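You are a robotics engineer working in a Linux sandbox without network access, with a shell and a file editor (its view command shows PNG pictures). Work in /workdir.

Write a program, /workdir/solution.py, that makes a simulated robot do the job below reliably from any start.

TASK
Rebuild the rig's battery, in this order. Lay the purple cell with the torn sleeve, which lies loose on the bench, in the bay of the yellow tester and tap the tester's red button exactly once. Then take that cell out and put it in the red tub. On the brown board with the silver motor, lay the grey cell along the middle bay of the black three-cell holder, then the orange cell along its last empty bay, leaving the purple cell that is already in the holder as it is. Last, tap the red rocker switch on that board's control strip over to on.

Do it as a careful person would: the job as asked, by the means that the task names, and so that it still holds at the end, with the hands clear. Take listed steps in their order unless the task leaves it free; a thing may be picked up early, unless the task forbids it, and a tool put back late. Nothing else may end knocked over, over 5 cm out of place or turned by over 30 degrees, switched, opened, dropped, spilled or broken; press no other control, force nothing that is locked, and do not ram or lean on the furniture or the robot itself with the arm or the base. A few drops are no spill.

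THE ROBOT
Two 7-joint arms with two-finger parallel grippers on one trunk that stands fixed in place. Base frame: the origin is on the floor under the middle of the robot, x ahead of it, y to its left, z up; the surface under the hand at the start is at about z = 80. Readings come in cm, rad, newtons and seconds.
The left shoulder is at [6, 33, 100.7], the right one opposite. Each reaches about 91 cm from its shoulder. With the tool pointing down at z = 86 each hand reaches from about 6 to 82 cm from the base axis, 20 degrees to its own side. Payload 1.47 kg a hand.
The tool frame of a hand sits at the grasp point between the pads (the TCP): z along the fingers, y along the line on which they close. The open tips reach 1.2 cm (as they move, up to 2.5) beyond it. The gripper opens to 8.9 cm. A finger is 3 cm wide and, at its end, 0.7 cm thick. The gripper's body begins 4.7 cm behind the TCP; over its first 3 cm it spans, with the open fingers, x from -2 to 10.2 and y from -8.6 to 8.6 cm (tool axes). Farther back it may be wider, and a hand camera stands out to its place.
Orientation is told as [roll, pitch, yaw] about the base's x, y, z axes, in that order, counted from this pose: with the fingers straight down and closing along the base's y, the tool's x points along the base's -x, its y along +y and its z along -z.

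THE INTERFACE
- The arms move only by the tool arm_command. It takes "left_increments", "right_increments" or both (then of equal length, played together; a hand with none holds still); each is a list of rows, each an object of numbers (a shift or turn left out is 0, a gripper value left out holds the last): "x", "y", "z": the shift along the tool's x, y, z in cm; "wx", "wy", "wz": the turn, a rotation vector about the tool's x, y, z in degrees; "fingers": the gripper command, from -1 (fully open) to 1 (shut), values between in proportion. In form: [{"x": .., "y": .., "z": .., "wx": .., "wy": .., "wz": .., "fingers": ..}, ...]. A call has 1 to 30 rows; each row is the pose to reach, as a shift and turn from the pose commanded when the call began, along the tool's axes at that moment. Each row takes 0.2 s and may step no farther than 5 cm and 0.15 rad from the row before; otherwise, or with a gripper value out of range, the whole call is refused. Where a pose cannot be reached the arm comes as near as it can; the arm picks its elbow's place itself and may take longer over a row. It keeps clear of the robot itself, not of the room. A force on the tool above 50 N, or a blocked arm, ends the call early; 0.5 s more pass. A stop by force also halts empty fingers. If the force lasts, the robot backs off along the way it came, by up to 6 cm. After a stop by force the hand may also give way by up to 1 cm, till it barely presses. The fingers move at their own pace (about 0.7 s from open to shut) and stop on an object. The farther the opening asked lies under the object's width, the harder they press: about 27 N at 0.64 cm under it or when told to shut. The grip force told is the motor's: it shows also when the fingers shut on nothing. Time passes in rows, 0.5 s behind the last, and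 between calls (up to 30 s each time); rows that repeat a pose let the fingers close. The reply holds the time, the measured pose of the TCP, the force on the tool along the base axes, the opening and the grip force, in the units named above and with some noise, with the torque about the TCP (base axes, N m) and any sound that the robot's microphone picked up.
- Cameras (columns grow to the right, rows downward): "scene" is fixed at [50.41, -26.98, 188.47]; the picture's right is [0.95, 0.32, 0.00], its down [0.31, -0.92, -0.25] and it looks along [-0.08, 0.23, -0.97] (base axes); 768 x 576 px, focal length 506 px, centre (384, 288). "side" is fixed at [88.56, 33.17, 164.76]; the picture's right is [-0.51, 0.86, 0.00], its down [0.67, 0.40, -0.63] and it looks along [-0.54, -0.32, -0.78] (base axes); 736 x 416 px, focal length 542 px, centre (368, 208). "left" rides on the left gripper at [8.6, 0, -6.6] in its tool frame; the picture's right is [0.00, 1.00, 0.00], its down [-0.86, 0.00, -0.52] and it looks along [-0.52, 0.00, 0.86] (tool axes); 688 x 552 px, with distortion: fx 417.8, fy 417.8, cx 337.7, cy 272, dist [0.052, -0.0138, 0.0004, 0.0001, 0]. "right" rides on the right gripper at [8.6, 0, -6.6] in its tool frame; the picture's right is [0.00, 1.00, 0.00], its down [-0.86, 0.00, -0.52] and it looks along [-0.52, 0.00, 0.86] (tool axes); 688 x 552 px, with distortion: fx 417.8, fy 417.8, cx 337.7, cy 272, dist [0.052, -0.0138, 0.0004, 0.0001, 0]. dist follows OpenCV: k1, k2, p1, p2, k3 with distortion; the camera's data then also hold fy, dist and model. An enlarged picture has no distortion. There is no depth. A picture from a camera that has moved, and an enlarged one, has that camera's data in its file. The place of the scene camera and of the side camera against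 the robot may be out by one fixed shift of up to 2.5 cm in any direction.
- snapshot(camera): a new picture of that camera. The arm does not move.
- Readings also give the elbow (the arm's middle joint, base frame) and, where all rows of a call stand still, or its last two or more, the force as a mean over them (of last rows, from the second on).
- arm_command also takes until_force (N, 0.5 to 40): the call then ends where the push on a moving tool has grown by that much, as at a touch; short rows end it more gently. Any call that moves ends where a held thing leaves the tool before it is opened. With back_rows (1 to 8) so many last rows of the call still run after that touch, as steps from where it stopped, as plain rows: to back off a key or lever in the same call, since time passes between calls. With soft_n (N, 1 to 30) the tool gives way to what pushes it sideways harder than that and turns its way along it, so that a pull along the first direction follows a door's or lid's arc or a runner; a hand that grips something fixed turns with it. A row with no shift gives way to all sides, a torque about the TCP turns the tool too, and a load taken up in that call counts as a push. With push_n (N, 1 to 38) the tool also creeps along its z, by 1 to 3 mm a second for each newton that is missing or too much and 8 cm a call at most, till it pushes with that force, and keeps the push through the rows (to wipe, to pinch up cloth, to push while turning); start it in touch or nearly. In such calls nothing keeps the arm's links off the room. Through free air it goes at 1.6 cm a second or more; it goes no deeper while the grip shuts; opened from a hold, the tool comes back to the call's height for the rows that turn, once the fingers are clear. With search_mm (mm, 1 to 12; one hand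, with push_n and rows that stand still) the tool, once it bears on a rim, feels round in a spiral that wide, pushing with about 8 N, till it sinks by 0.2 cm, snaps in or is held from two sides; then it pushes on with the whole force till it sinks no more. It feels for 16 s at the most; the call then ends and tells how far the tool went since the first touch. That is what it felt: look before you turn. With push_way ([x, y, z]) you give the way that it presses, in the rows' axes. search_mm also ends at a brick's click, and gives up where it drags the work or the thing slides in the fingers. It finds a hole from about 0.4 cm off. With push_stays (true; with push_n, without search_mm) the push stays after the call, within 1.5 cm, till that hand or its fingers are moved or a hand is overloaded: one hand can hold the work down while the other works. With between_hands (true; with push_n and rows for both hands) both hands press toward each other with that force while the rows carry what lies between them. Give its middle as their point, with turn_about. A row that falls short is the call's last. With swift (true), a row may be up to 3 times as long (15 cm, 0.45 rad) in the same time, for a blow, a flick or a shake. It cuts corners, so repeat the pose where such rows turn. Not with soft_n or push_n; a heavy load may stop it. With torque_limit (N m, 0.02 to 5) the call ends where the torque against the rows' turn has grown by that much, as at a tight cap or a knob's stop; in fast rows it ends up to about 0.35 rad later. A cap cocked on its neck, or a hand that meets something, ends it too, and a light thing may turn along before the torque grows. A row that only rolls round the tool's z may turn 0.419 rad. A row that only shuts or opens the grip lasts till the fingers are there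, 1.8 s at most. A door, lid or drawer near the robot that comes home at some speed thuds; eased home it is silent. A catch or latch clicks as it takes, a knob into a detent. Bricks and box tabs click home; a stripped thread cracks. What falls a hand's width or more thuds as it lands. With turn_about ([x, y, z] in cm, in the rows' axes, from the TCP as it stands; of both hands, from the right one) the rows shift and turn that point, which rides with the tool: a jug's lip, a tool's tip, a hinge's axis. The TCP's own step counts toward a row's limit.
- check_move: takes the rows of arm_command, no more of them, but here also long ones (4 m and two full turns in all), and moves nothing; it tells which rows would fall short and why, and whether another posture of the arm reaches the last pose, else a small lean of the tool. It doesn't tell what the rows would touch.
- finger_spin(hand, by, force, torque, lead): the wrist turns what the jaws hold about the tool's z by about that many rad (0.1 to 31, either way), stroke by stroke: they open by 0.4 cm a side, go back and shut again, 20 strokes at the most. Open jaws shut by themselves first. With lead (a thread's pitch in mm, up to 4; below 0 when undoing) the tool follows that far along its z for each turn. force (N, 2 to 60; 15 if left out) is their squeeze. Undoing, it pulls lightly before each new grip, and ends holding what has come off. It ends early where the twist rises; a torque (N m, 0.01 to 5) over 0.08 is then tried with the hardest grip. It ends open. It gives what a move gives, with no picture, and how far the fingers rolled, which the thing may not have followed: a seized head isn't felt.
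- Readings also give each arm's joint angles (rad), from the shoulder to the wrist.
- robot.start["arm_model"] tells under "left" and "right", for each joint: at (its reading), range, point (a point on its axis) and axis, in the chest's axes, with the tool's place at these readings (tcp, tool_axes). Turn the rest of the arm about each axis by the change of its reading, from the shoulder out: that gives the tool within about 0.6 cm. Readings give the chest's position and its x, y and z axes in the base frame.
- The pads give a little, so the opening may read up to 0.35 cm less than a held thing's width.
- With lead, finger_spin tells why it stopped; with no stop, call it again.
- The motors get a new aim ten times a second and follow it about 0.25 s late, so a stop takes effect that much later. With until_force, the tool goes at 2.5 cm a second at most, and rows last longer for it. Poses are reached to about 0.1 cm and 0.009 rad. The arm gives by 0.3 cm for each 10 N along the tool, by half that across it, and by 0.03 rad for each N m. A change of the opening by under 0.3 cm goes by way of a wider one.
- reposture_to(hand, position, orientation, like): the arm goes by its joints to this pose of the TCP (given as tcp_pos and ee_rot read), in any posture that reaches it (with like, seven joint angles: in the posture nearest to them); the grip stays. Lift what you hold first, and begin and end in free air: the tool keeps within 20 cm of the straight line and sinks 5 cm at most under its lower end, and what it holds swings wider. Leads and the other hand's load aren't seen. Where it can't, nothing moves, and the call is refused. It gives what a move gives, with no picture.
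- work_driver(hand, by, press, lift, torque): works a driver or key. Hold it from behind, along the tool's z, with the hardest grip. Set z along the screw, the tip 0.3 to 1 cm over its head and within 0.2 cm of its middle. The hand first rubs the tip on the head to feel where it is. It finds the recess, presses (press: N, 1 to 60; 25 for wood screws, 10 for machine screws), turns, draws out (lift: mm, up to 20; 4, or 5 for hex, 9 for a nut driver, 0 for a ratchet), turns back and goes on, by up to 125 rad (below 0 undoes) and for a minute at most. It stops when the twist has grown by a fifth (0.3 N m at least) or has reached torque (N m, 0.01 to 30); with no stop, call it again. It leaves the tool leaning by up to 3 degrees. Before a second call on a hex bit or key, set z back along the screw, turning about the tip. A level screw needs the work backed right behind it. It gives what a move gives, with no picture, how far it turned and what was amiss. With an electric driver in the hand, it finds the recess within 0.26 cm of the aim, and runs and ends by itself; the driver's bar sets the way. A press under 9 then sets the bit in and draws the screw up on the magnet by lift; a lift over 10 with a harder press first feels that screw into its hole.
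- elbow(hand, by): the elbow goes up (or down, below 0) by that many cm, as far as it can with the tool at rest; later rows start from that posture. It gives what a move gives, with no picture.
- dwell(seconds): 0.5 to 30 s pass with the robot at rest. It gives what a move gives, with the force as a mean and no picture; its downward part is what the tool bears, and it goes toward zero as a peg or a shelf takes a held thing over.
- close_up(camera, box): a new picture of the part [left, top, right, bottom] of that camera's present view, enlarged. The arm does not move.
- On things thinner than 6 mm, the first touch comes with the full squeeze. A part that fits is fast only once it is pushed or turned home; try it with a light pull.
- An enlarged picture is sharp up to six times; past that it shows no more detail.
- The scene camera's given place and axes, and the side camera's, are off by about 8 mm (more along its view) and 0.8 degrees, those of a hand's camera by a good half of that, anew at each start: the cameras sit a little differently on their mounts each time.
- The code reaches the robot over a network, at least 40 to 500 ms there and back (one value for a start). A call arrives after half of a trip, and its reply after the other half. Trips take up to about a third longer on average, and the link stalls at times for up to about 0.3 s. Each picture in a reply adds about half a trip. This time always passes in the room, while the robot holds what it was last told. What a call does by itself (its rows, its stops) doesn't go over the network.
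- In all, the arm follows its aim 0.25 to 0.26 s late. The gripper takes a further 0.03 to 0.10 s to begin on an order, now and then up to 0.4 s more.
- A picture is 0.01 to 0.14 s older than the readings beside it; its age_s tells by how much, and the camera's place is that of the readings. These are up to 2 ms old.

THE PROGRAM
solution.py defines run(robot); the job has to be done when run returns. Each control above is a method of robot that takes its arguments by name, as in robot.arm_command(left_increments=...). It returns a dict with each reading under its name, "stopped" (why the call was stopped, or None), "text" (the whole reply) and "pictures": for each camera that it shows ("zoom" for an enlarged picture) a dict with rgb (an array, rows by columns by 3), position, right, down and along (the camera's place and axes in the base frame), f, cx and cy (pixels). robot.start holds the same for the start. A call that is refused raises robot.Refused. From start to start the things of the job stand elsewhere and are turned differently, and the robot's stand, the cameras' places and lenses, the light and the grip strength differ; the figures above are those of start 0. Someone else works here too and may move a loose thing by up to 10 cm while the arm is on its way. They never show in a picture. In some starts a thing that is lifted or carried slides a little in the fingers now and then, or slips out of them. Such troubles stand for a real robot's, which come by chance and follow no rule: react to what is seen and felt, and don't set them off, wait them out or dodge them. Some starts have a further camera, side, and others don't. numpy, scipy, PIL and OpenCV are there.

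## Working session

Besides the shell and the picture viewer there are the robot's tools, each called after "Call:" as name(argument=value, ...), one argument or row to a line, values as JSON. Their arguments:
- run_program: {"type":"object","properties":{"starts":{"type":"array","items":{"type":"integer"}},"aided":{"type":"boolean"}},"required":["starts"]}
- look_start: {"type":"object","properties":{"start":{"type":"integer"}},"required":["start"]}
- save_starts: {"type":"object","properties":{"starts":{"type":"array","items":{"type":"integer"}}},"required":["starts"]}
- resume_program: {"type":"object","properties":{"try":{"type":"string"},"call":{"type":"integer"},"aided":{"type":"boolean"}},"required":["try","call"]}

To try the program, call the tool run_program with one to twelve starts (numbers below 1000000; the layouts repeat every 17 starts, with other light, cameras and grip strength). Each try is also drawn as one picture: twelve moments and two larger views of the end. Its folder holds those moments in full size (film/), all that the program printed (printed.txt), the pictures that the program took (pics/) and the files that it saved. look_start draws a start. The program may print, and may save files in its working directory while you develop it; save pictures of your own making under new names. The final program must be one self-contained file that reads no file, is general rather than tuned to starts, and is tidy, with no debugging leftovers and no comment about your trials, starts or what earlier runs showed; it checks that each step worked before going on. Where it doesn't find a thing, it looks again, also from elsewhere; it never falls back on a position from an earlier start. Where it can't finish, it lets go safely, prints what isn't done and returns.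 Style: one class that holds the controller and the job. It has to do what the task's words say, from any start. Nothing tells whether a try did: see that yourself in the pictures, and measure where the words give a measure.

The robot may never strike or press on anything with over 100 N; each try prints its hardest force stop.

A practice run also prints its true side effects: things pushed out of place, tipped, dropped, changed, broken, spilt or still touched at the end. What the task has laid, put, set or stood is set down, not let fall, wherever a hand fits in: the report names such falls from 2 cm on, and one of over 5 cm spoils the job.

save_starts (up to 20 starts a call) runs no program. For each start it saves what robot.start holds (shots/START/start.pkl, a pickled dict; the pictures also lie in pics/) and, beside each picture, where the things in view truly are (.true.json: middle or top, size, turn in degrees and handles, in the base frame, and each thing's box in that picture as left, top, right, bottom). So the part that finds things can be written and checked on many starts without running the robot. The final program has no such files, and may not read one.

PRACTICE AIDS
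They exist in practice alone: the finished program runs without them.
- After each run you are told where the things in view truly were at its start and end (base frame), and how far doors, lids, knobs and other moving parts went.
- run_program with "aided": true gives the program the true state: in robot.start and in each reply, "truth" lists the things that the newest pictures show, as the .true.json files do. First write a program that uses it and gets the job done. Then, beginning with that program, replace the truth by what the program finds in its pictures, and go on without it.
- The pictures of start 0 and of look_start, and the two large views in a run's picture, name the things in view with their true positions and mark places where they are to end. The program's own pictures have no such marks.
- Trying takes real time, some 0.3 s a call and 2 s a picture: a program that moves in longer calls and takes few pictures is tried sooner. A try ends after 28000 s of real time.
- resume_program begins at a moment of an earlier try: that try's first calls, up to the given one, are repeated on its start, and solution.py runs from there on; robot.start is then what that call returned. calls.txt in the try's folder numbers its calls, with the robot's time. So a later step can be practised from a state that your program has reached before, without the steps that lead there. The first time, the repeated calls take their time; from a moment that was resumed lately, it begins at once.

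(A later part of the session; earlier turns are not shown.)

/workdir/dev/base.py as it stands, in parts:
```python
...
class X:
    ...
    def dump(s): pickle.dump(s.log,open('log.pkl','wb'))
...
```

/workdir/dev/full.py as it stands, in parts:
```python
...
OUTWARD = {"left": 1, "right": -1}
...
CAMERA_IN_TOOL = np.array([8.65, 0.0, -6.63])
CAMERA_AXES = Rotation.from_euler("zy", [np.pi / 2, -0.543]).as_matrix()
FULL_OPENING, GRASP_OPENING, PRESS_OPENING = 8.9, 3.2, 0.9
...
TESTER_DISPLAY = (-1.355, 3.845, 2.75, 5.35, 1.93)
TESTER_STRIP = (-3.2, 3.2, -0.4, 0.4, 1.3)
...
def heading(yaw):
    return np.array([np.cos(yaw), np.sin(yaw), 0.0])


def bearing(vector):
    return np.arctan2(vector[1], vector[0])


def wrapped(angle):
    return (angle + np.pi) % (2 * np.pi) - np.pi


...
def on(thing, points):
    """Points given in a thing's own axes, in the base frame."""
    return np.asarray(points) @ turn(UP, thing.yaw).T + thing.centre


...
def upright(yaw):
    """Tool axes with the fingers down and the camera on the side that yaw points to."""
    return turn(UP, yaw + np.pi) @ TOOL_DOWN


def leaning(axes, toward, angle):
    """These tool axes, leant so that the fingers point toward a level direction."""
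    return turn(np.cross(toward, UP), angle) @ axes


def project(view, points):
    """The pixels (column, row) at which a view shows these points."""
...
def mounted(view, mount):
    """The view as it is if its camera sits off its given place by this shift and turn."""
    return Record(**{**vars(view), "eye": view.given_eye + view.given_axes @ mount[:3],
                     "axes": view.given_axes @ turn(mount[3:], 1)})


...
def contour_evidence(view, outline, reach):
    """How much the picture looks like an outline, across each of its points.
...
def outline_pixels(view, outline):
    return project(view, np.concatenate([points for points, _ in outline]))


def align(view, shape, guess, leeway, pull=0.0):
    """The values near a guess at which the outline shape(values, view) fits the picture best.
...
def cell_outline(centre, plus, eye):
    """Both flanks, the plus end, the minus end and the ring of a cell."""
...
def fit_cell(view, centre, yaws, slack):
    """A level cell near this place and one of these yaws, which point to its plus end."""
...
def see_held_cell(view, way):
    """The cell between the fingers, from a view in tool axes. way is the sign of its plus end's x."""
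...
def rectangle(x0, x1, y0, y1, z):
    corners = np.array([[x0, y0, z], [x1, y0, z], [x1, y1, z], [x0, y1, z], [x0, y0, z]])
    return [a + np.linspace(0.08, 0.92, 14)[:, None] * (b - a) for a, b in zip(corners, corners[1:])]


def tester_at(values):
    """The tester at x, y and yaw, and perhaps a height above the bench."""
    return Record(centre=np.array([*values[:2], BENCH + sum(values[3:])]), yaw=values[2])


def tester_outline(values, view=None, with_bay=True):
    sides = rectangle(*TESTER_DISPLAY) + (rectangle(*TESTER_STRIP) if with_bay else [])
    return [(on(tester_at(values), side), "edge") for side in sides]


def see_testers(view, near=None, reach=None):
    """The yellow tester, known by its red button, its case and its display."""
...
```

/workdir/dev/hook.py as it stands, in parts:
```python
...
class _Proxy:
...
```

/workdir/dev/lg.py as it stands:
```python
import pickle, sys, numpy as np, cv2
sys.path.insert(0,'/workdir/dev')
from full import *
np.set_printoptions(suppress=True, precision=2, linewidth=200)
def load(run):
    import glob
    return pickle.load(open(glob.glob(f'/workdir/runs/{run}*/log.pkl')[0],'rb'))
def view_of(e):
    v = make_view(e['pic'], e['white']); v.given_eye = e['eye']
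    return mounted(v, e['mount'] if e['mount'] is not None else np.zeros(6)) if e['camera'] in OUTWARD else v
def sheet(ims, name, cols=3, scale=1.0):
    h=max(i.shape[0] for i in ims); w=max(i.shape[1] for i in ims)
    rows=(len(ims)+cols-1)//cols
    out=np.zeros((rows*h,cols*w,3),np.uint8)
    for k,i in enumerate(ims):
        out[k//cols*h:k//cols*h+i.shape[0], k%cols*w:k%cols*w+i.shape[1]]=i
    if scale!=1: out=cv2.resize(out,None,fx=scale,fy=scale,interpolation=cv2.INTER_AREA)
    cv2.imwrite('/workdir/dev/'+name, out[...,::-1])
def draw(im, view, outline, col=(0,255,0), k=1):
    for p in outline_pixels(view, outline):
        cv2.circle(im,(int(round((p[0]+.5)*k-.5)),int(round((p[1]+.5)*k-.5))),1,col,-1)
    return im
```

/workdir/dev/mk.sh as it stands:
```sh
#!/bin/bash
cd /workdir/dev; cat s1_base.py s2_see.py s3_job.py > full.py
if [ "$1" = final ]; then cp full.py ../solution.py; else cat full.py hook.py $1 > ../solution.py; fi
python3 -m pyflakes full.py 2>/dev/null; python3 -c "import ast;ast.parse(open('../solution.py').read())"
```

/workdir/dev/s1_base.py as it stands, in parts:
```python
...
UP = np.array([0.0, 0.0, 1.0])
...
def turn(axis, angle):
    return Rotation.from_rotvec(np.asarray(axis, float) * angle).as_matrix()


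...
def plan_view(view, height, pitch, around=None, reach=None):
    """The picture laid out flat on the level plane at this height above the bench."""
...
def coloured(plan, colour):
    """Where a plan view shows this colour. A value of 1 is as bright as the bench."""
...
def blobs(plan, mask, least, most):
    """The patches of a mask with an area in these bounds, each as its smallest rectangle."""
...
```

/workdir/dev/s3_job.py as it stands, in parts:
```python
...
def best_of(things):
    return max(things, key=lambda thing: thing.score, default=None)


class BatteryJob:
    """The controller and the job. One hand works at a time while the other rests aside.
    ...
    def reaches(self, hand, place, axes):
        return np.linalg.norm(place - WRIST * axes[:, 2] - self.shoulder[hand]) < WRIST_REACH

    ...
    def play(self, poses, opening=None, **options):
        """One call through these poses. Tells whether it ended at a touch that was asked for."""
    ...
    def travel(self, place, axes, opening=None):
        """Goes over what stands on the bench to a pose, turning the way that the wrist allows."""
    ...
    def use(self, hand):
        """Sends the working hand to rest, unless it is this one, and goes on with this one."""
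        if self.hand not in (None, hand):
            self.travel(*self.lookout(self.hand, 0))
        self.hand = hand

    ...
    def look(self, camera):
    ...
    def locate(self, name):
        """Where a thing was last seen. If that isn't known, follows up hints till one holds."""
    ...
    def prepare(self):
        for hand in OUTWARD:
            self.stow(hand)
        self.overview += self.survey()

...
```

View /workdir/dev/v.png

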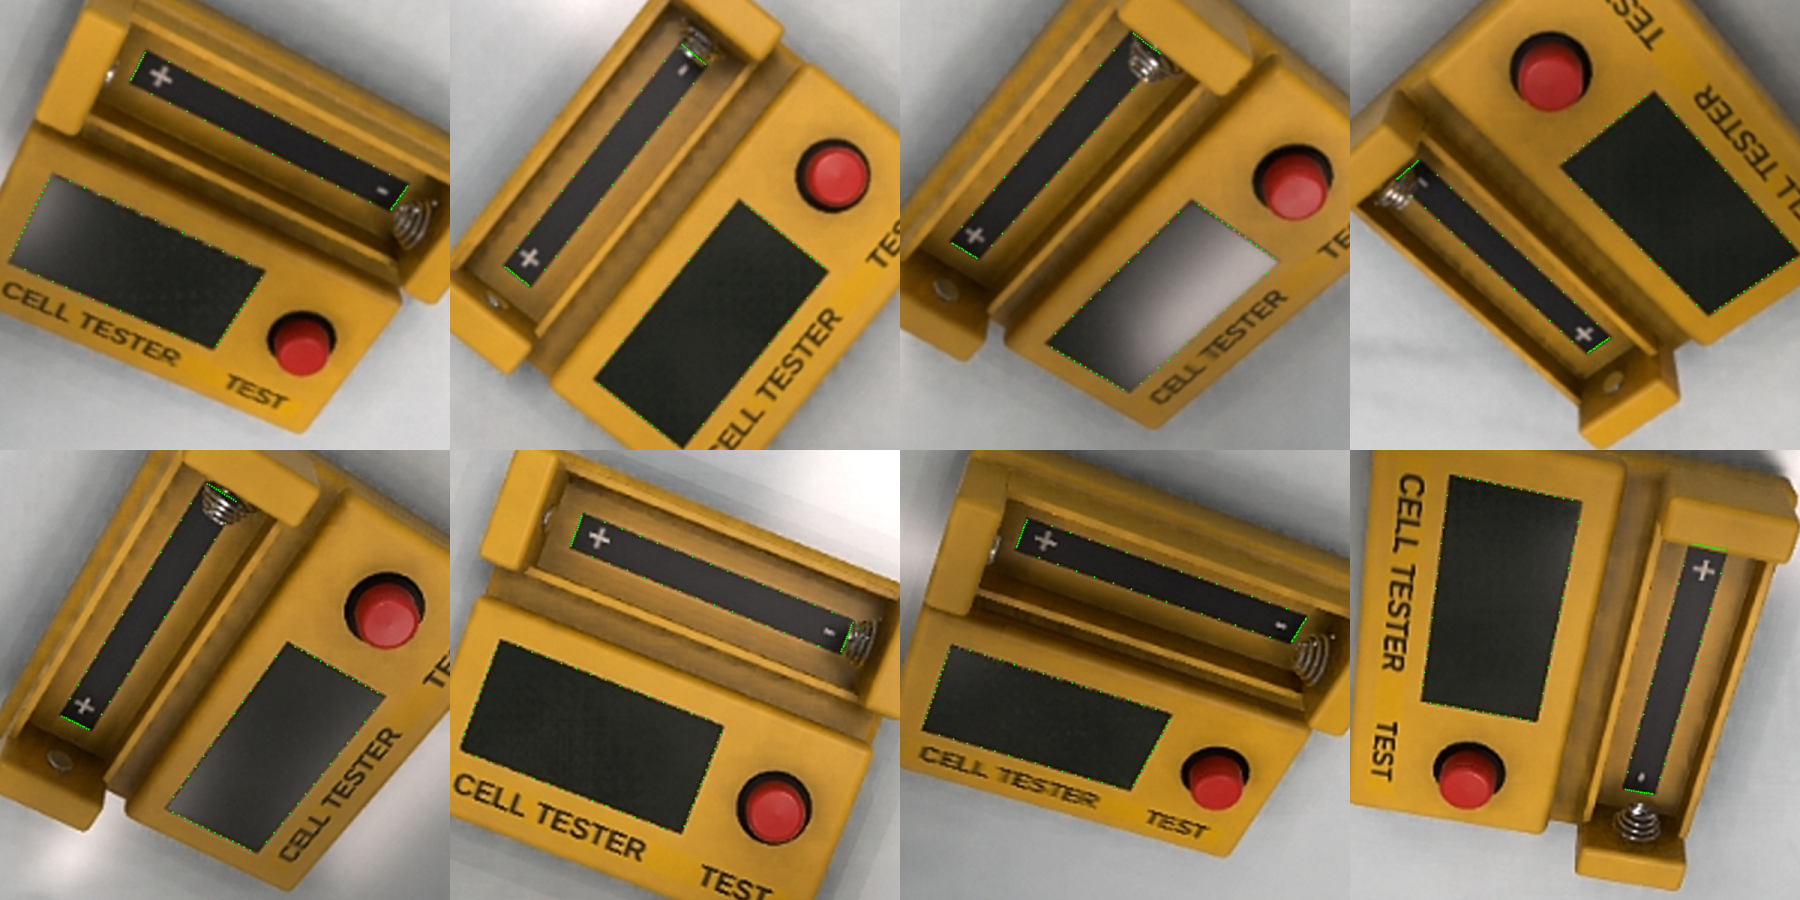

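```bash
cd /workdir/dev; cat > x1.py <<'E'
def run(robot):
    J = BatteryJob(_Proxy(robot))
    try:
        J.prepare()
        t = J.locate('tester')
        def shoot(hand, middle, side, pitch, local):
            yaw = bearing(middle - J.shoulder[hand]) + OUTWARD[hand] * side
            axes = leaning(upright(yaw), heading(yaw), pitch)
            place = middle - axes @ (CAMERA_IN_TOOL + CAMERA_AXES @ np.array(local, float))
            if not J.reaches(hand, place, axes) or place[2] < 87.5: print('skip', side, pitch, local, place); return
            J.travel(place, axes, opening=FULL_OPENING); J.play([J.aim[hand]] * 3); J.look(hand); print(len(_LOG) - 1, hand, side, pitch, local, place)
        for hand in OUTWARD:
            J.use(hand)
            for side, pitch, local in ((1.4, 0, (7, -4, 20)), (1.4, 0, (-7, -4, 20)), (0, .45, (8, -5, 22)), (0, .45, (-8, -5, 22)), (0, .3, (0, -3, 14)), (0, 0, (0, 0, 30)),
                                       (0, -.1, (0, 2, 20)), (0, 0, (0, -7, 20)), (-1.4, 0, (7, -4, 20)), (-1.4, 0, (-7, -4, 20)), (-1.4, 0, (0, 0, 15)), (-1.4, 0, (0, 0, 30))):
                shoot(hand, on(t, [0, 2, 2]), side, pitch, local)
            if hand == 'left':
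                for c in ([35.0, 30.4, 80.9], [40.2, 13.4, 80.9], [48.6, 22, 80.9]):
                    for side, pitch, local in ((1.4, 0, (0, 0, 16)), (0, 0.4, (0, 0, 16)), (-1.4, 0, (0, 0, 16))):
                        shoot(hand, np.array(c), side, pitch, local)
    finally:
        _pk.dump(_LOG, open('log.pkl', 'wb'))
E
./mk.sh x1.py
```

```text
(no output)
```

Call:
run_program(
  starts=[0,20],
  aided=true,
)

```text
start 0: the program ran to its end; ended at 148 s after 92 calls; force stops 0; side effects: none; picture: runs/016_start0/film.png
truly, at the start (base frame, cm): lithium cell with the torn sleeve middle [40.2, 13.4, 80.9], turned -123.0 degrees; tester bay top [48.0, -16.8, 81.3], turned -90.0 degrees; test button middle [44.1, -19.9, 82.3], slid to -0.0 (shut 0.0, open 0.2); spent cell tub middle [35.8, -45.1, 82.0], turned -19.0 degrees; grey lithium cell middle [48.6, 22.0, 80.9], turned 59.0 degrees; centre holder bay top [69.6, -2.8, 80.4], turned -88.0 degrees; orange lithium cell middle [35.0, 30.4, 80.9], turned 76.0 degrees; front holder bay top [67.6, -2.4, 80.4], turned -88.0 degrees; load switch middle [58.8, 20.0, 82.4], turned to -12.0 degrees (shut -12.0, open 12.0); cell tester middle [45.4, -17.0, 81.5], turned -90.0 degrees; tester bay spring middle [48.0, -20.2, 82.2], slid to -0.16 (shut -0.2, open 0.1); charge switch middle [58.8, 15.5, 82.4], turned to -12.0 degrees (shut -12.0, open 12.0); speed dial middle [58.8, 10.5, 82.9], turned to 0.0 degrees (shut 0.0, open 240.0); fibreboard offcut middle [58.0, 35.0, 80.1], turned -20.0 degrees; fan test button middle [58.8, 4.8, 82.5], slid to -0.0 (shut 0.0, open 0.2); battery board middle [64.0, 8.5, 82.2], turned -90.0 degrees
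truly, at the end (base frame, cm): lithium cell with the torn sleeve middle [40.2, 13.4, 80.9], turned -123.0 degrees; tester bay top [48.0, -16.8, 81.3], turned -90.0 degrees; test button middle [44.1, -19.9, 82.3], slid to -0.0 (shut 0.0, open 0.2); spent cell tub middle [35.8, -45.1, 82.0], turned -19.0 degrees; grey lithium cell middle [48.6, 22.0, 80.9], turned 59.0 degrees; centre holder bay top [69.6, -2.8, 80.4], turned -88.0 degrees; orange lithium cell middle [35.0, 30.4, 80.9], turned 76.0 degrees; front holder bay top [67.6, -2.4, 80.4], turned -88.0 degrees; load switch middle [58.8, 20.0, 82.4], turned to -12.0 degrees (shut -12.0, open 12.0); cell tester middle [45.4, -17.0, 81.5], turned -90.0 degrees; tester bay spring middle [48.0, -20.2, 82.2], slid to -0.16 (shut -0.2, open 0.1); fan test button middle [58.8, 4.8, 82.5], slid to -0.0 (shut 0.0, open 0.2); fibreboard mounting pad middle [59.0, -26.5, 80.3], turned -98.0 degrees; red motor wire middle [65.7, 4.3, 83.8]; speed dial middle [58.8, 10.5, 82.9], turned to 0.0 degrees (shut 0.0, open 240.0); black current sensor link wire middle [66.2, 4.0, 81.0]
truly, parts that move: test button slides from 0 (shut) to 2 (open) mm: -0 at the start, -0 to -0 on the way, -0 at the end; load switch turns from -12 (shut) to 12 (open) degrees: -12 at the start, -12 to -12 on the way, -12 at the end; tester bay spring slides from -2 (shut) to 1 (open) mm: -1.6 at the start, -1.6 to -1.6 on the way, -1.6 at the end; charge switch turns from -12 (shut) to 12 (open) degrees: -12 at the start, -12 to -12 on the way, -12 at the end; speed dial turns from 0 (shut) to 240 (open) degrees: 0 at the start, 0 to 0 on the way, 0 at the end; fan test button slides from 0 (shut) to 2 (open) mm: -0 at the start, -0 to -0 on the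 way, -0 at the end; front holder bay spring slides from -2 (shut) to 1 (open) mm: -1.6 at the start, -1.6 to -1.6 on the way, -1.6 at the end; centre holder bay spring slides from -2 (shut) to 1 (open) mm: -1.6 at the start, -1.6 to -1.6 on the way, -1.6 at the end
[15s #5 r] look_down_on tester -> {centre=[ 48.11 -17.53  80.  ] yaw=90.00 score=1.68}
5 left 1.4 0 (7, -4, 20) [ 41.23 -12.22  94.56]
skip 1.4 0 (-7, -4, 20) [ 47.94 -24.51  94.56]
6 left 0 0.45 (8, -5, 22) [47.51 -6.42 94.64]
7 left 0 0.45 (-8, -5, 22) [ 34.97 -16.36  94.64]
skip 0 0.3 (0, -3, 14) [ 42.48 -12.95  87.42]
skip 0 0 (0, 0, 30) [ 50.37 -22.9  101.05]
skip 0 -0.1 (0, 2, 20) [ 48.8  -20.92  91.07]
8 left 0 0 (0, -7, 20) [ 43.43 -14.16  96.11]
skip -1.4 0 (7, -4, 20) [ 52.49 -20.9   94.56]
9 left -1.4 0 (-7, -4, 20) [ 42.05 -11.57  94.56]
10 left -1.4 0 (0, 0, 15) [ 46.71 -16.86  88.21]
skip -1.4 0 (0, 0, 30) [ 41.54 -22.64 101.05]
11 left 1.4 0 (0, 0, 16) [34.9  30.03 87.97]
skip 0 0.4 (0, 0, 16) [31.91 30.68 87.26]
12 left -1.4 0 (0, 0, 16) [34.97 30.78 87.97]
13 left 1.4 0 (0, 0, 16) [39.96 13.11 87.97]
skip 0 0.4 (0, 0, 16) [37.51 14.95 87.26]
14 left -1.4 0 (0, 0, 16) [40.33 13.76 87.97]
15 left 1.4 0 (0, 0, 16) [48.44 21.65 87.97]
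skip 0 0.4 (0, 0, 16) [45.59 22.78 87.26]
16 left -1.4 0 (0, 0, 16) [48.63 22.38 87.97]
17 right 1.4 0 (7, -4, 20) [ 51.23 -12.45  94.56]
18 right 1.4 0 (-7, -4, 20) [ 39.21 -19.63  94.56]
19 right 0 0.45 (8, -5, 22) [ 35.92 -12.89  94.64]
20 right 0 0.45 (-8, -5, 22) [ 41.67 -27.82  94.64]
skip 0 0.3 (0, -3, 14) [ 40.65 -19.63  87.42]
21 right 0 0 (0, 0, 30) [ 52.5  -15.07 101.05]
22 right 0 -0.1 (0, 2, 20) [ 50.15 -15.98  91.07]
23 right 0 0 (0, -7, 20) [ 42.09 -19.08  96.11]
24 right -1.4 0 (7, -4, 20) [ 39.59 -20.61  94.56]
25 right -1.4 0 (-7, -4, 20) [ 53.32 -17.87  94.56]
26 right -1.4 0 (0, 0, 15) [ 46.29 -18.42  88.21]
27 right -1.4 0 (0, 0, 30) [ 44.77 -10.81 101.05]

start 20: the program ran to its end; ended at 209 s after 107 calls; force stops 0; side effects: none; picture: runs/016_start20/film.png
truly, at the start (base frame, cm): lithium cell with the torn sleeve middle [54.3, -8.9, 80.9], turned 138.0 degrees; tester bay top [43.0, -11.8, 81.3], turned -90.0 degrees; test button middle [39.1, -14.9, 82.3], slid to -0.0 (shut 0.0, open 0.2); spent cell tub middle [31.2, -29.6, 82.0], turned 19.0 degrees; grey lithium cell middle [33.4, -6.6, 80.9], turned 86.0 degrees; centre holder bay top [64.6, 2.2, 80.4], turned -88.0 degrees; orange lithium cell middle [34.9, 36.1, 80.9], turned -153.0 degrees; front holder bay top [62.6, 2.6, 80.4], turned -88.0 degrees; load switch middle [53.8, 25.0, 82.4], turned to -12.0 degrees (shut -12.0, open 12.0); tester bay spring middle [43.0, -15.2, 82.2], slid to -0.16 (shut -0.2, open 0.1); cell tester middle [40.4, -12.0, 81.5], turned -90.0 degrees; speed dial middle [53.8, 15.5, 82.9], turned to 0.0 degrees (shut 0.0, open 240.0); fibreboard mounting pad middle [54.0, -21.5, 80.3], turned -98.0 degrees; fan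 test button middle [53.8, 9.8, 82.5], slid to -0.0 (shut 0.0, open 0.2); charge switch middle [53.8, 20.5, 82.4], turned to -12.0 degrees (shut -12.0, open 12.0); red motor wire middle [60.7, 9.3, 83.8]
truly, at the end (base frame, cm): lithium cell with the torn sleeve middle [54.3, -8.9, 80.9], turned 138.0 degrees; tester bay top [43.0, -11.8, 81.3], turned -90.0 degrees; test button middle [39.1, -14.9, 82.3], slid to -0.0 (shut 0.0, open 0.2); spent cell tub middle [31.2, -29.6, 82.0], turned 19.0 degrees; grey lithium cell middle [33.4, -6.6, 80.9], turned 86.0 degrees; centre holder bay top [64.6, 2.2, 80.4], turned -88.0 degrees; orange lithium cell middle [34.9, 36.1, 80.9], turned -153.0 degrees; front holder bay top [62.6, 2.6, 80.4], turned -88.0 degrees; load switch middle [53.8, 25.0, 82.4], turned to -12.0 degrees (shut -12.0, open 12.0); cell tester middle [40.4, -12.0, 81.5], turned -90.0 degrees; tester bay spring middle [43.0, -15.2, 82.2], slid to -0.16 (shut -0.2, open 0.1); fan test button middle [53.8, 9.8, 82.5], slid to -0.0 (shut 0.0, open 0.2); fibreboard mounting pad middle [54.0, -21.5, 80.3], turned -98.0 degrees; front holder bay spring middle [62.7, -0.8, 81.4], slid to -0.16 (shut -0.2, open 0.1); speed dial middle [53.8, 15.5, 82.9], turned to 0.0 degrees (shut 0.0, open 240.0); red motor wire middle [60.7, 9.3, 83.8]
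truly, parts that move: test button slides from 0 (shut) to 2 (open) mm: -0 at the start, -0 to -0 on the way, -0 at the end; load switch turns from -12 (shut) to 12 (open) degrees: -12 at the start, -12 to -12 on the way, -12 at the end; tester bay spring slides from -2 (shut) to 1 (open) mm: -1.6 at the start, -1.6 to -1.6 on the way, -1.6 at the end; speed dial turns from 0 (shut) to 240 (open) degrees: 0 at the start, 0 to 0 on the way, 0 at the end; fan test button slides from 0 (shut) to 2 (open) mm: -0 at the start, -0 to -0 on the way, -0 at the end; charge switch turns from -12 (shut) to 12 (open) degrees: -12 at the start, -12 to -12 on the way, -12 at the end; front holder bay spring slides from -2 (shut) to 1 (open) mm: -1.6 at the start, -1.6 to -1.6 on the way, -1.6 at the end; glue gun trigger turns from 0 (shut) to 16 (open) degrees: -0 at the start, -0 to -0 on the way, -0 at the end
[18s #5 r] look_down_on tester -> {centre=[ 43.17 -11.44  80.  ] yaw=90.57 score=1.60}
5 left 1.4 0 (7, -4, 20) [36.29 -6.14 94.56]
6 left 1.4 0 (-7, -4, 20) [ 42.98 -18.44  94.56]
7 left 0 0.45 (8, -5, 22) [42.58 -0.35 94.64]
8 left 0 0.45 (-8, -5, 22) [ 30.03 -10.27  94.64]
skip 0 0.3 (0, -3, 14) [37.54 -6.87 87.42]
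9 left 0 0 (0, 0, 30) [ 45.42 -16.83 101.05]
10 left 0 -0.1 (0, 2, 20) [ 43.85 -14.85  91.07]
11 left 0 0 (0, -7, 20) [38.49 -8.08 96.11]
12 left -1.4 0 (7, -4, 20) [ 47.54 -14.84  94.56]
13 left -1.4 0 (-7, -4, 20) [37.11 -5.49 94.56]
14 left -1.4 0 (0, 0, 15) [ 41.77 -10.79  88.21]
15 left -1.4 0 (0, 0, 30) [ 36.59 -16.56 101.05]
16 left 1.4 0 (0, 0, 16) [34.9  30.03 87.97]
skip 0 0.4 (0, 0, 16) [31.91 30.68 87.26]
17 left -1.4 0 (0, 0, 16) [34.97 30.78 87.97]
18 left 1.4 0 (0, 0, 16) [39.96 13.11 87.97]
skip 0 0.4 (0, 0, 16) [37.51 14.94 87.26]
19 left -1.4 0 (0, 0, 16) [40.33 13.76 87.97]
20 left 1.4 0 (0, 0, 16) [48.44 21.65 87.97]
skip 0 0.4 (0, 0, 16) [45.59 22.78 87.26]
21 left -1.4 0 (0, 0, 16) [48.63 22.38 87.97]
22 right 1.4 0 (7, -4, 20) [45.28 -5.53 94.56]
23 right 1.4 0 (-7, -4, 20) [ 34.76 -14.77  94.56]
24 right 0 0.45 (8, -5, 22) [30.3  -8.73 94.64]
25 right 0 0.45 (-8, -5, 22) [ 38.66 -22.38  94.64]
skip 0 0.3 (0, -3, 14) [ 36.18 -14.51  87.42]
26 right 0 0 (0, 0, 30) [ 47.01  -7.88 101.05]
27 right 0 -0.1 (0, 2, 20) [44.85 -9.2  91.07]
28 right 0 0 (0, -7, 20) [ 37.49 -13.71  96.11]
29 right -1.4 0 (7, -4, 20) [ 35.3  -15.66  94.56]
30 right -1.4 0 (-7, -4, 20) [ 48.31 -10.49  94.56]
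31 right -1.4 0 (0, 0, 15) [ 41.5  -12.3   88.21]
32 right -1.4 0 (0, 0, 30) [ 38.63  -5.09 101.05]
```

```bash
cd /workdir/dev; cat > u2.py <<'E'
from lg import *
np.set_printoptions(precision=3)
D0=np.array(TESTER_DISPLAY);S0=np.array(TESTER_STRIP)
def outline(p):
    D=D0+p[15:20]; S=S0+np.array([-p[20],p[20],-p[21],p[21],p[22]])
    return [(on(tester_at(p[12:15]),s),'edge') for s in rectangle(*D)+rectangle(*S)]
def fit(run,idx,lin):
    L=load(run)
    views=[view_of(L[i]) for i in idx]; cams=[L[i]['camera'] for i in idx]
    if lin:
        for v in views: v.log=v.rgb*1.5
    marks=[]
    for v,i in zip(views,idx):
        c,y=L[i]['known']['tester']
        t=best_of(see_testers(view_of(L[i]),c,12.))
        values,_=align(v,tester_outline,[*t.centre[:2],t.yaw,0.0],[0.5,0.5,0.05,1.0])
        pixels,normals,ev,off=contour_evidence(v,tester_outline(values),5)
        w=np.maximum(ev-0.8*ev.max(1,keepdims=True),0)+1e-9
        found=pixels+normals*(w@off/w.sum(1))[:,None]
        marks.append((found,normals,ev.max(1)>0.5))
    def miss(p):
        o=outline(p); r=[]
        for v,c,(f,n,cl) in zip(views,cams,marks):
            m=mounted(v,p[:6] if c=='left' else p[6:12]); m.focal=v.focal*(1+p[23])
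            r.append((((outline_pixels(m,o)-f)*n).sum(1)+p[24])[cl])
        return r
    for free in ('dims','dims+b','dims+b+f'):
        def cost(p,t):
            m=np.concatenate(miss(p))/t
            return np.r_[np.sign(m)*np.sqrt(np.log1p(m*m))*t,p[:3]/1,p[3:6]/0.02,p[6:9]/1,p[9:12]/0.02,p[15:23]/(1e-4 if free=='none' else 1),p[23]/(1 if '+f' in free else 1e-5),p[24]/(10 if '+b' in free else 1e-4)]
        p=np.zeros(25); p[12:15]=[*c[:2],y]
        for t in (8,2,.6): p=least_squares(cost,p,x_scale='jac',args=(t,)).x
        print(run,lin,free,'L',p[:3],np.degrees(p[3:6]),'R',p[6:9],np.degrees(p[9:12]),p[12:15],'\n   D',D0+p[15:20],'S',p[20:23],'f,b',p[23:25],[round(float(np.median(np.abs(r))),2) for r in miss(p)])
for lin in (0,1):
    fit('016_start0',list(range(5,11))+list(range(17,28)),lin)
    fit('016_start20',list(range(5,16))+list(range(22,33)),lin)
E
python3 u2.py
```

```text
Traceback (most recent call last):
  File "/workdir/dev/u2.py", line 35, in <module>
    fit('016_start0',list(range(5,11))+list(range(17,28)),lin)
    ~~~^^^^^^^^^^^^^^^^^^^^^^^^^^^^^^^^^^^^^^^^^^^^^^^^^^^^^^^
  File "/workdir/dev/u2.py", line 16, in fit
    values,_=align(v,tester_outline,[*t.centre[:2],t.yaw,0.0],[0.5,0.5,0.05,1.0])
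                                      ^^^^^^^^
AttributeError: 'NoneType' object has no attribute 'centre'
```

```bash
cd /workdir/dev; python3 - <<'E'
s=open('u2.py').read()
s=s.replace("""        values,_=align(v,tester_outline,[*t.centre[:2],t.yaw,0.0]""","""        if t is None: print('not seen',i); t=Record(centre=c,yaw=y)
        values,_=align(v,tester_outline,[*t.centre[:2],t.yaw,0.0]""")
open('u2.py','w').write(s)
E
python3 u2.py
```

```text
not seen 24
016_start0 0 dims L [0.112 0.018 0.147] [ 0.033 -0.001  0.002] R [-0.041  0.435  0.492] [-0.051  0.041 -0.088] [ 48.003 -16.979   1.57 ] 
   D [-1.289  3.686  2.662  5.138  1.915] S [-0.111 -0.011 -0.011] f,b [-0.  0.] [0.16, 0.16, 0.1, 0.09, 0.11, 0.15, 0.14, 0.13, 0.36, 0.15, 0.32, 0.29, 0.27, 0.78, 0.31, 0.12, 0.23]
016_start0 0 dims+b L [0.11  0.018 0.144] [0.031 0.002 0.003] R [-0.04   0.435  0.489] [-0.049  0.041 -0.088] [ 48.003 -16.979   1.57 ] 
   D [-1.297  3.694  2.655  5.145  1.917] S [-0.103 -0.003 -0.01 ] f,b [-0.     0.166] [0.15, 0.14, 0.1, 0.09, 0.11, 0.13, 0.15, 0.14, 0.35, 0.16, 0.34, 0.3, 0.26, 0.78, 0.31, 0.1, 0.26]
016_start0 0 dims+b+f L [0.113 0.021 0.241] [ 0.036 -0.002  0.   ] R [-0.043  0.426  0.579] [-0.081  0.048 -0.086] [ 48.002 -16.979   1.57 ] 
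   D [-1.287  3.683  2.663  5.134  1.921] S [-0.113 -0.013 -0.006] f,b [-0.005 -0.023] [0.14, 0.12, 0.11, 0.08, 0.12, 0.12, 0.15, 0.17, 0.33, 0.17, 0.3, 0.26, 0.26, 0.74, 0.3, 0.13, 0.23]
not seen 5
not seen 6
not seen 7
not seen 8
not seen 10
not seen 11
not seen 12
not seen 13
not seen 14
not seen 15
not seen 24
016_start20 0 dims L [ 0.2    0.341 -0.87 ] [ 0.133  0.114 -0.06 ] R [-0.048 -0.373  0.081] [0.194 0.329 0.088] [ 42.98  -11.998   1.571] 
   D [-1.282  3.683  2.662  5.129  1.954] S [-0.111 -0.015  0.01 ] f,b [-0.  0.] [0.28, 0.22, 0.23, 0.49, 0.21, 0.34, 0.3, 0.12, 13.35, 0.16, 0.44, 0.24, 0.23, 11.42, 0.14, 0.15, 0.19, 0.22, 0.2, 0.34, 0.31, 0.18]
016_start20 0 dims+b L [ 0.197  0.342 -0.872] [ 0.135  0.12  -0.06 ] R [-0.047 -0.375  0.078] [0.19  0.326 0.087] [ 42.98  -11.998   1.571] 
   D [-1.293  3.694  2.652  5.14   1.957] S [-0.1   -0.004  0.011] f,b [-0.     0.212] [0.29, 0.21, 0.22, 0.51, 0.22, 0.36, 0.33, 0.12, 13.29, 0.19, 0.33, 0.25, 0.23, 11.43, 0.15, 0.17, 0.18, 0.22, 0.22, 0.33, 0.24, 0.26]
016_start20 0 dims+b+f L [ 0.197  0.342 -0.853] [ 0.134  0.119 -0.06 ] R [-0.047 -0.375  0.096] [0.189 0.328 0.087] [ 42.98  -11.998   1.571] 
   D [-1.291  3.693  2.653  5.138  1.957] S [-0.101 -0.006  0.011] f,b [-0.001  0.186] [0.29, 0.21, 0.21, 0.49, 0.22, 0.36, 0.32, 0.12, 13.3, 0.19, 0.33, 0.26, 0.24, 11.44, 0.15, 0.16, 0.18, 0.22, 0.22, 0.33, 0.24, 0.26]
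not seen 24
016_start0 1 dims L [0.112 0.023 0.147] [0.048 0.001 0.01 ] R [-0.043  0.439  0.483] [-0.05   0.05  -0.071] [ 48.002 -16.981   1.57 ] 
   D [-1.296  3.691  2.656  5.144  1.917] S [-0.107 -0.007 -0.009] f,b [-0.  0.] [0.17, 0.12, 0.13, 0.06, 0.14, 0.15, 0.2, 0.11, 0.45, 0.16, 0.32, 0.33, 0.28, 0.98, 0.29, 0.09, 0.19]
016_start0 1 dims+b L [0.111 0.023 0.146] [0.047 0.002 0.011] R [-0.043  0.439  0.482] [-0.05   0.05  -0.071] [ 48.002 -16.981   1.57 ] 
   D [-1.298  3.694  2.654  5.146  1.917] S [-0.104 -0.004 -0.008] f,b [-0.    0.06] [0.17, 0.12, 0.12, 0.06, 0.14, 0.14, 0.21, 0.1, 0.44, 0.16, 0.34, 0.33, 0.28, 0.98, 0.29, 0.11, 0.19]
016_start0 1 dims+b+f L [0.113 0.026 0.228] [ 0.052 -0.     0.008] R [-0.045  0.431  0.557] [-0.076  0.054 -0.069] [ 48.001 -16.981   1.57 ] 
   D [-1.291  3.685  2.66   5.137  1.921] S [-0.112 -0.012 -0.005] f,b [-0.004 -0.088] [0.16, 0.13, 0.1, 0.05, 0.16, 0.13, 0.19, 0.14, 0.45, 0.16, 0.3, 0.32, 0.29, 0.89, 0.28, 0.1, 0.17]
not seen 5
not seen 6
not seen 7
not seen 8
not seen 10
not seen 11
not seen 12
not seen 13
not seen 14
not seen 15
not seen 24
016_start20 1 dims L [ 0.205  0.347 -0.866] [ 0.158  0.095 -0.039] R [-0.047 -0.375  0.077] [0.194 0.331 0.087] [ 42.982 -11.998   1.571] 
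   D [-1.289  3.69   2.655  5.138  1.951] S [-0.105 -0.01   0.008] f,b [-0.  0.] [0.21, 0.17, 0.21, 0.44, 0.25, 0.37, 0.22, 0.1, 0.28, 0.13, 0.28, 0.22, 0.23, 11.19, 0.09, 0.19, 0.19, 0.18, 0.21, 0.32, 0.21, 0.15]
016_start20 1 dims+b L [ 0.205  0.347 -0.866] [ 0.158  0.096 -0.039] R [-0.047 -0.375  0.077] [0.194 0.331 0.086] [ 42.982 -11.998   1.571] 
   D [-1.29   3.691  2.654  5.139  1.951] S [-0.104 -0.009  0.008] f,b [-0.     0.022] [0.21, 0.17, 0.21, 0.44, 0.26, 0.37, 0.22, 0.1, 0.28, 0.13, 0.27, 0.22, 0.23, 11.19, 0.09, 0.2, 0.19, 0.19, 0.21, 0.32, 0.21, 0.16]
016_start20 1 dims+b+f L [ 0.205  0.347 -0.84 ] [ 0.157  0.095 -0.039] R [-0.048 -0.376  0.101] [0.193 0.333 0.087] [ 42.982 -11.998   1.571] 
   D [-1.288  3.689  2.656  5.137  1.952] S [-0.106 -0.011  0.008] f,b [-0.001 -0.012] [0.21, 0.16, 0.22, 0.41, 0.26, 0.37, 0.22, 0.1, 0.28, 0.14, 0.27, 0.22, 0.22, 11.19, 0.08, 0.19, 0.19, 0.19, 0.21, 0.32, 0.21, 0.16]
```

```bash
cd /workdir/dev; sed -i 's/^TESTER_DISPLAY = .*/TESTER_DISPLAY = (-1.29, 3.69, 2.66, 5.135, 1.93)/; s/^TESTER_STRIP = .*/TESTER_STRIP = (-3.09, 3.09, -0.39, 0.39, 1.3)/; s/^TESTER_BUTTON = .*/TESTER_BUTTON = np.array([-2.9, 3.9, 2.55])/' s1_base.py; ./mk.sh; python3 - <<'E'
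from lg import *
L=load('016_start20')
ims=[]
for i in (5,6,7,9,10,24):
    e=L[i]; v=view_of(e); c,y=e['known']['tester']
    print(i,e['white'],[ (t.centre,t.score) for t in see_testers(v,c,12.)])
    plan=plan_view(v,2.1,0.12,c,12.)
    print('  ',[ (b.centre,round(b.area,2)) for b in blobs(plan,coloured(plan,'red'),0.2,5)])
    for nm,box in (('case',(-1,3,5.5,6.3)),('btn',(-3.2,-2.6,3.6,4.2))):
        local=(plan.places-c)@turn(UP,y); m=(local[...,0]>box[0])&(local[...,0]<box[1])&(local[...,1]>box[2])&(local[...,1]<box[3])
        print('  ',nm,np.median(plan.hue[m]),np.median(plan.saturation[m]),np.median(plan.value[m]))
    ims.append(e['pic']['rgb'])
sheet(ims,'v.png',3,0.8)
E
```

```text
5 [136. 150. 152.] [(array([ 42.88, -11.63,  80.  ]), np.float64(1.0400367573435818))]
   [(array([ 39.03, -14.26,  82.1 ]), np.float64(1.38))]
   case 40.38624 0.82196957 0.978276
   btn 5.2062106 0.76146 0.71728075
6 [136. 150. 152.] []
   [(array([ 35.79, -22.96,  82.1 ]), np.float64(1.51)), (array([ 39.27, -14.74,  82.1 ]), np.float64(1.4))]
   case 38.21238 0.71708554 0.75007606
   btn 5.234859 0.7723343 0.54079103
7 [136. 150. 152.] [(array([ 43.5 , -11.85,  80.  ]), np.float64(1.1888956185430288))]
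   [(array([ 39.63, -14.5 ,  82.1 ]), np.float64(1.35))]
   case 40.043503 0.7241792 0.983202
   btn 4.970183 0.7970444 0.9334692
9 [136. 150. 152.] [(array([ 43.44, -12.04,  80.  ]), np.float64(1.1368503336395537))]
   [(array([ 35.19, -23.38,  82.1 ]), np.float64(0.46)), (array([ 39.57, -14.86,  82.1 ]), np.float64(1.27))]
   case 37.405655 0.6208718 0.72956383
   btn 5.9261065 0.6656066 0.744266
10 [136. 150. 152.] []
   [(array([ 35.49, -23.26,  82.1 ]), np.float64(1.18)), (array([ 39.6 , -14.89,  82.1 ]), np.float64(1.44))]
   case 40.39114 0.11691476 0.5642904
   btn 5.281076 0.57514274 0.6882449
24 [169. 172. 168.] [(array([ 42.58, -12.2 ,  80.  ]), np.float64(1.524489055786814))]
   [(array([ 33.51, -22.96,  82.1 ]), np.float64(1.77)), (array([ 38.73, -15.1 ,  82.1 ]), np.float64(1.44))]
   case 37.897705 0.62457496 0.9968142
   btn 36.49469 0.63353276 0.9508209
```

View /workdir/dev/v.png

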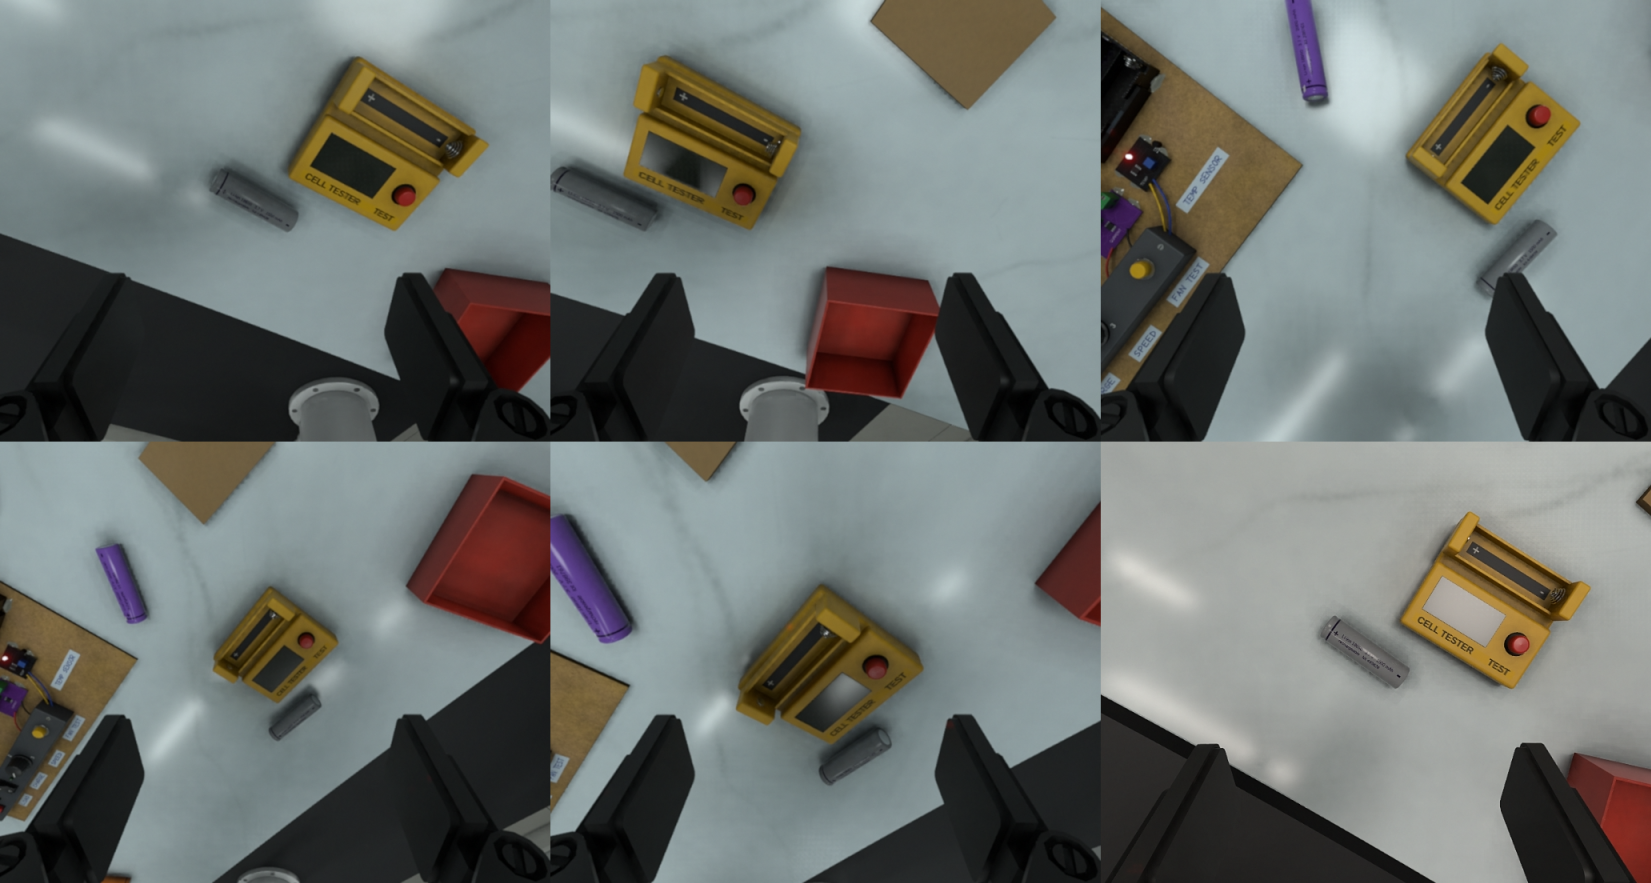

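```bash
cd /workdir/dev; cat > u3.py <<'E'
from lg import *
import full
np.set_printoptions(precision=3)
L=load('016_start0'); mL=np.r_[0.11,0.02,0.146,np.radians([0.04,0,0])]
L5=load('015')
ims=[]
items=[(L[i],nm) for i,nm in ((11,'orange lithium cell'),(12,'orange lithium cell'),(13,'lithium cell with the torn sleeve'),(14,'lithium cell with the torn sleeve'),(15,'grey lithium cell'),(16,'grey lithium cell'))]+[(L5[14],'lithium cell with the torn sleeve'),(L5[26],'grey lithium cell'),(L5[27],'grey lithium cell'),(L5[30],'grey lithium cell')]
for e,nm in items:
    e['mount']=mL; v=view_of(e); t=e['truth'][nm]
    c=np.array(t['centre']); c[2]=80.92; yaw=np.radians(t['yaw'])
    f=fit_cell(v,c,(yaw,yaw+np.pi),0.8)
    # offsets of each part
    o=cell_outline(f.centre,heading(f.yaw),v.eye)
    px,n,ev,off=contour_evidence(v,o,5)
    parts=np.split(ev,np.cumsum([len(p) for p,_ in o])[:-1])
    print(nm[:8],f.centre-c,round(np.degrees(wrapped(f.yaw-yaw)),1),f.parts,f.sound,[off[p.mean(0).argmax()] for p in parts])
    p=project(v,c).astype(int); k=3
    im=cv2.resize(np.clip(v.rgb*200,0,255).astype(np.uint8),None,fx=k,fy=k,interpolation=cv2.INTER_CUBIC)
    draw(im,v,o,k=k)
    x0=max(0,p[0]*k-280); y0=max(0,p[1]*k-280)
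    ims.append(im[y0:y0+560,x0:x0+560])
for i in (15,17):
    e=L5[i]; e['mount']=mL; v=view_of(e); k=2
    vt=mounted(Record(**{**vars(v),'given_eye':CAMERA_IN_TOOL,'given_axes':CAMERA_AXES}),e['mount'])
    g=see_held_cell(vt,e['held'][1]); t=e['truth']['lithium cell with the torn sleeve']
    print(g, (np.array(t['centre'])-e['pose'][0])@e['pose'][1], t['tilt'], t['foot_top_z'], e['pose'][0])
    im=cv2.resize(np.clip(v.rgb*300,0,255).astype(np.uint8),None,fx=k,fy=k,interpolation=cv2.INTER_CUBIC)
    draw(im,vt,cell_outline(g.centre,g.plus,vt.eye),k=k)
    ims.append(im[470:1030,400:960])
sheet(ims,'v.png',4,0.85)
E
python3 u3.py
```

```text
orange l [0.017 0.017 0.   ] 0.5 [0.477 0.512 0.281 0.651 0.843] True [np.float64(2.0), np.float64(-2.5), np.float64(4.5), np.float64(1.0), np.float64(0.0)]
orange l [ 0.009 -0.005  0.   ] 0.5 [0.481 0.575 0.662 0.543 0.766] True [np.float64(2.0), np.float64(-1.5), np.float64(-1.0), np.float64(0.0), np.float64(0.0)]
lithium  [0.029 0.057 0.   ] 0.0 [0.416 0.451 0.659 0.371 0.616] True [np.float64(2.0), np.float64(0.5), np.float64(-1.0), np.float64(-3.5), np.float64(0.0)]
lithium  [0.    0.029 0.   ] 0.0 [0.475 0.471 0.409 0.665 0.758] True [np.float64(0.0), np.float64(0.0), np.float64(1.5), np.float64(0.5), np.float64(0.0)]
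grey lit [0.017 0.    0.   ] -0.3 [0.424 0.458 0.18  0.541 0.844] False [np.float64(0.0), np.float64(0.5), np.float64(4.5), np.float64(0.5), np.float64(0.0)]
grey lit [ 0.005 -0.033  0.   ] 0.5 [0.212 0.317 0.518 0.542 0.775] False [np.float64(2.5), np.float64(0.0), np.float64(-0.5), np.float64(0.0), np.float64(0.0)]
lithium  [0.046 0.057 0.   ] 0.3 [0.378 0.416 0.659 0.446 0.592] True [np.float64(2.0), np.float64(-1.0), np.float64(-1.0), np.float64(-3.5), np.float64(0.0)]
grey lit [-0.017  0.     0.   ] 0.3 [0.334 0.361 0.261 0.613 0.832] False [np.float64(2.0), np.float64(-2.0), np.float64(4.0), np.float64(0.5), np.float64(0.0)]
grey lit [-0.029  0.029  0.   ] -0.7 [0.295 0.185 0.476 0.617 0.82 ] False [np.float64(0.5), np.float64(4.0), np.float64(3.5), np.float64(0.5), np.float64(0.0)]
grey lit [0.011 0.023 0.   ] 0.0 [0.294 0.345 0.298 0.58  0.847] False [np.float64(2.0), np.float64(-2.0), np.float64(4.0), np.float64(0.5), np.float64(0.0)]
namespace(centre=array([-0.671,  0.   ,  2.403]), plus=array([-1.   ,  0.   , -0.011]), pitch=np.float64(-0.011428571428571455), score=np.float64(0.5778649048507213), parts=array([0.507, 0.539, 0.795, 0.675, 0.373])) [-0.621  0.     2.333] 1 [84.7, 86.6] [ 47.99 -15.73  87.93]
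namespace(centre=array([-0.743,  0.   ,  2.346]), plus=array([-1.   ,  0.   , -0.011]), pitch=np.float64(-0.01142857142857144), score=np.float64(0.5777742934972048), parts=array([0.53 , 0.533, 0.792, 0.728, 0.305])) [-0.775  0.024  2.268] 14 [84.6, 86.8] [ 48.13 -15.87  87.97]
```

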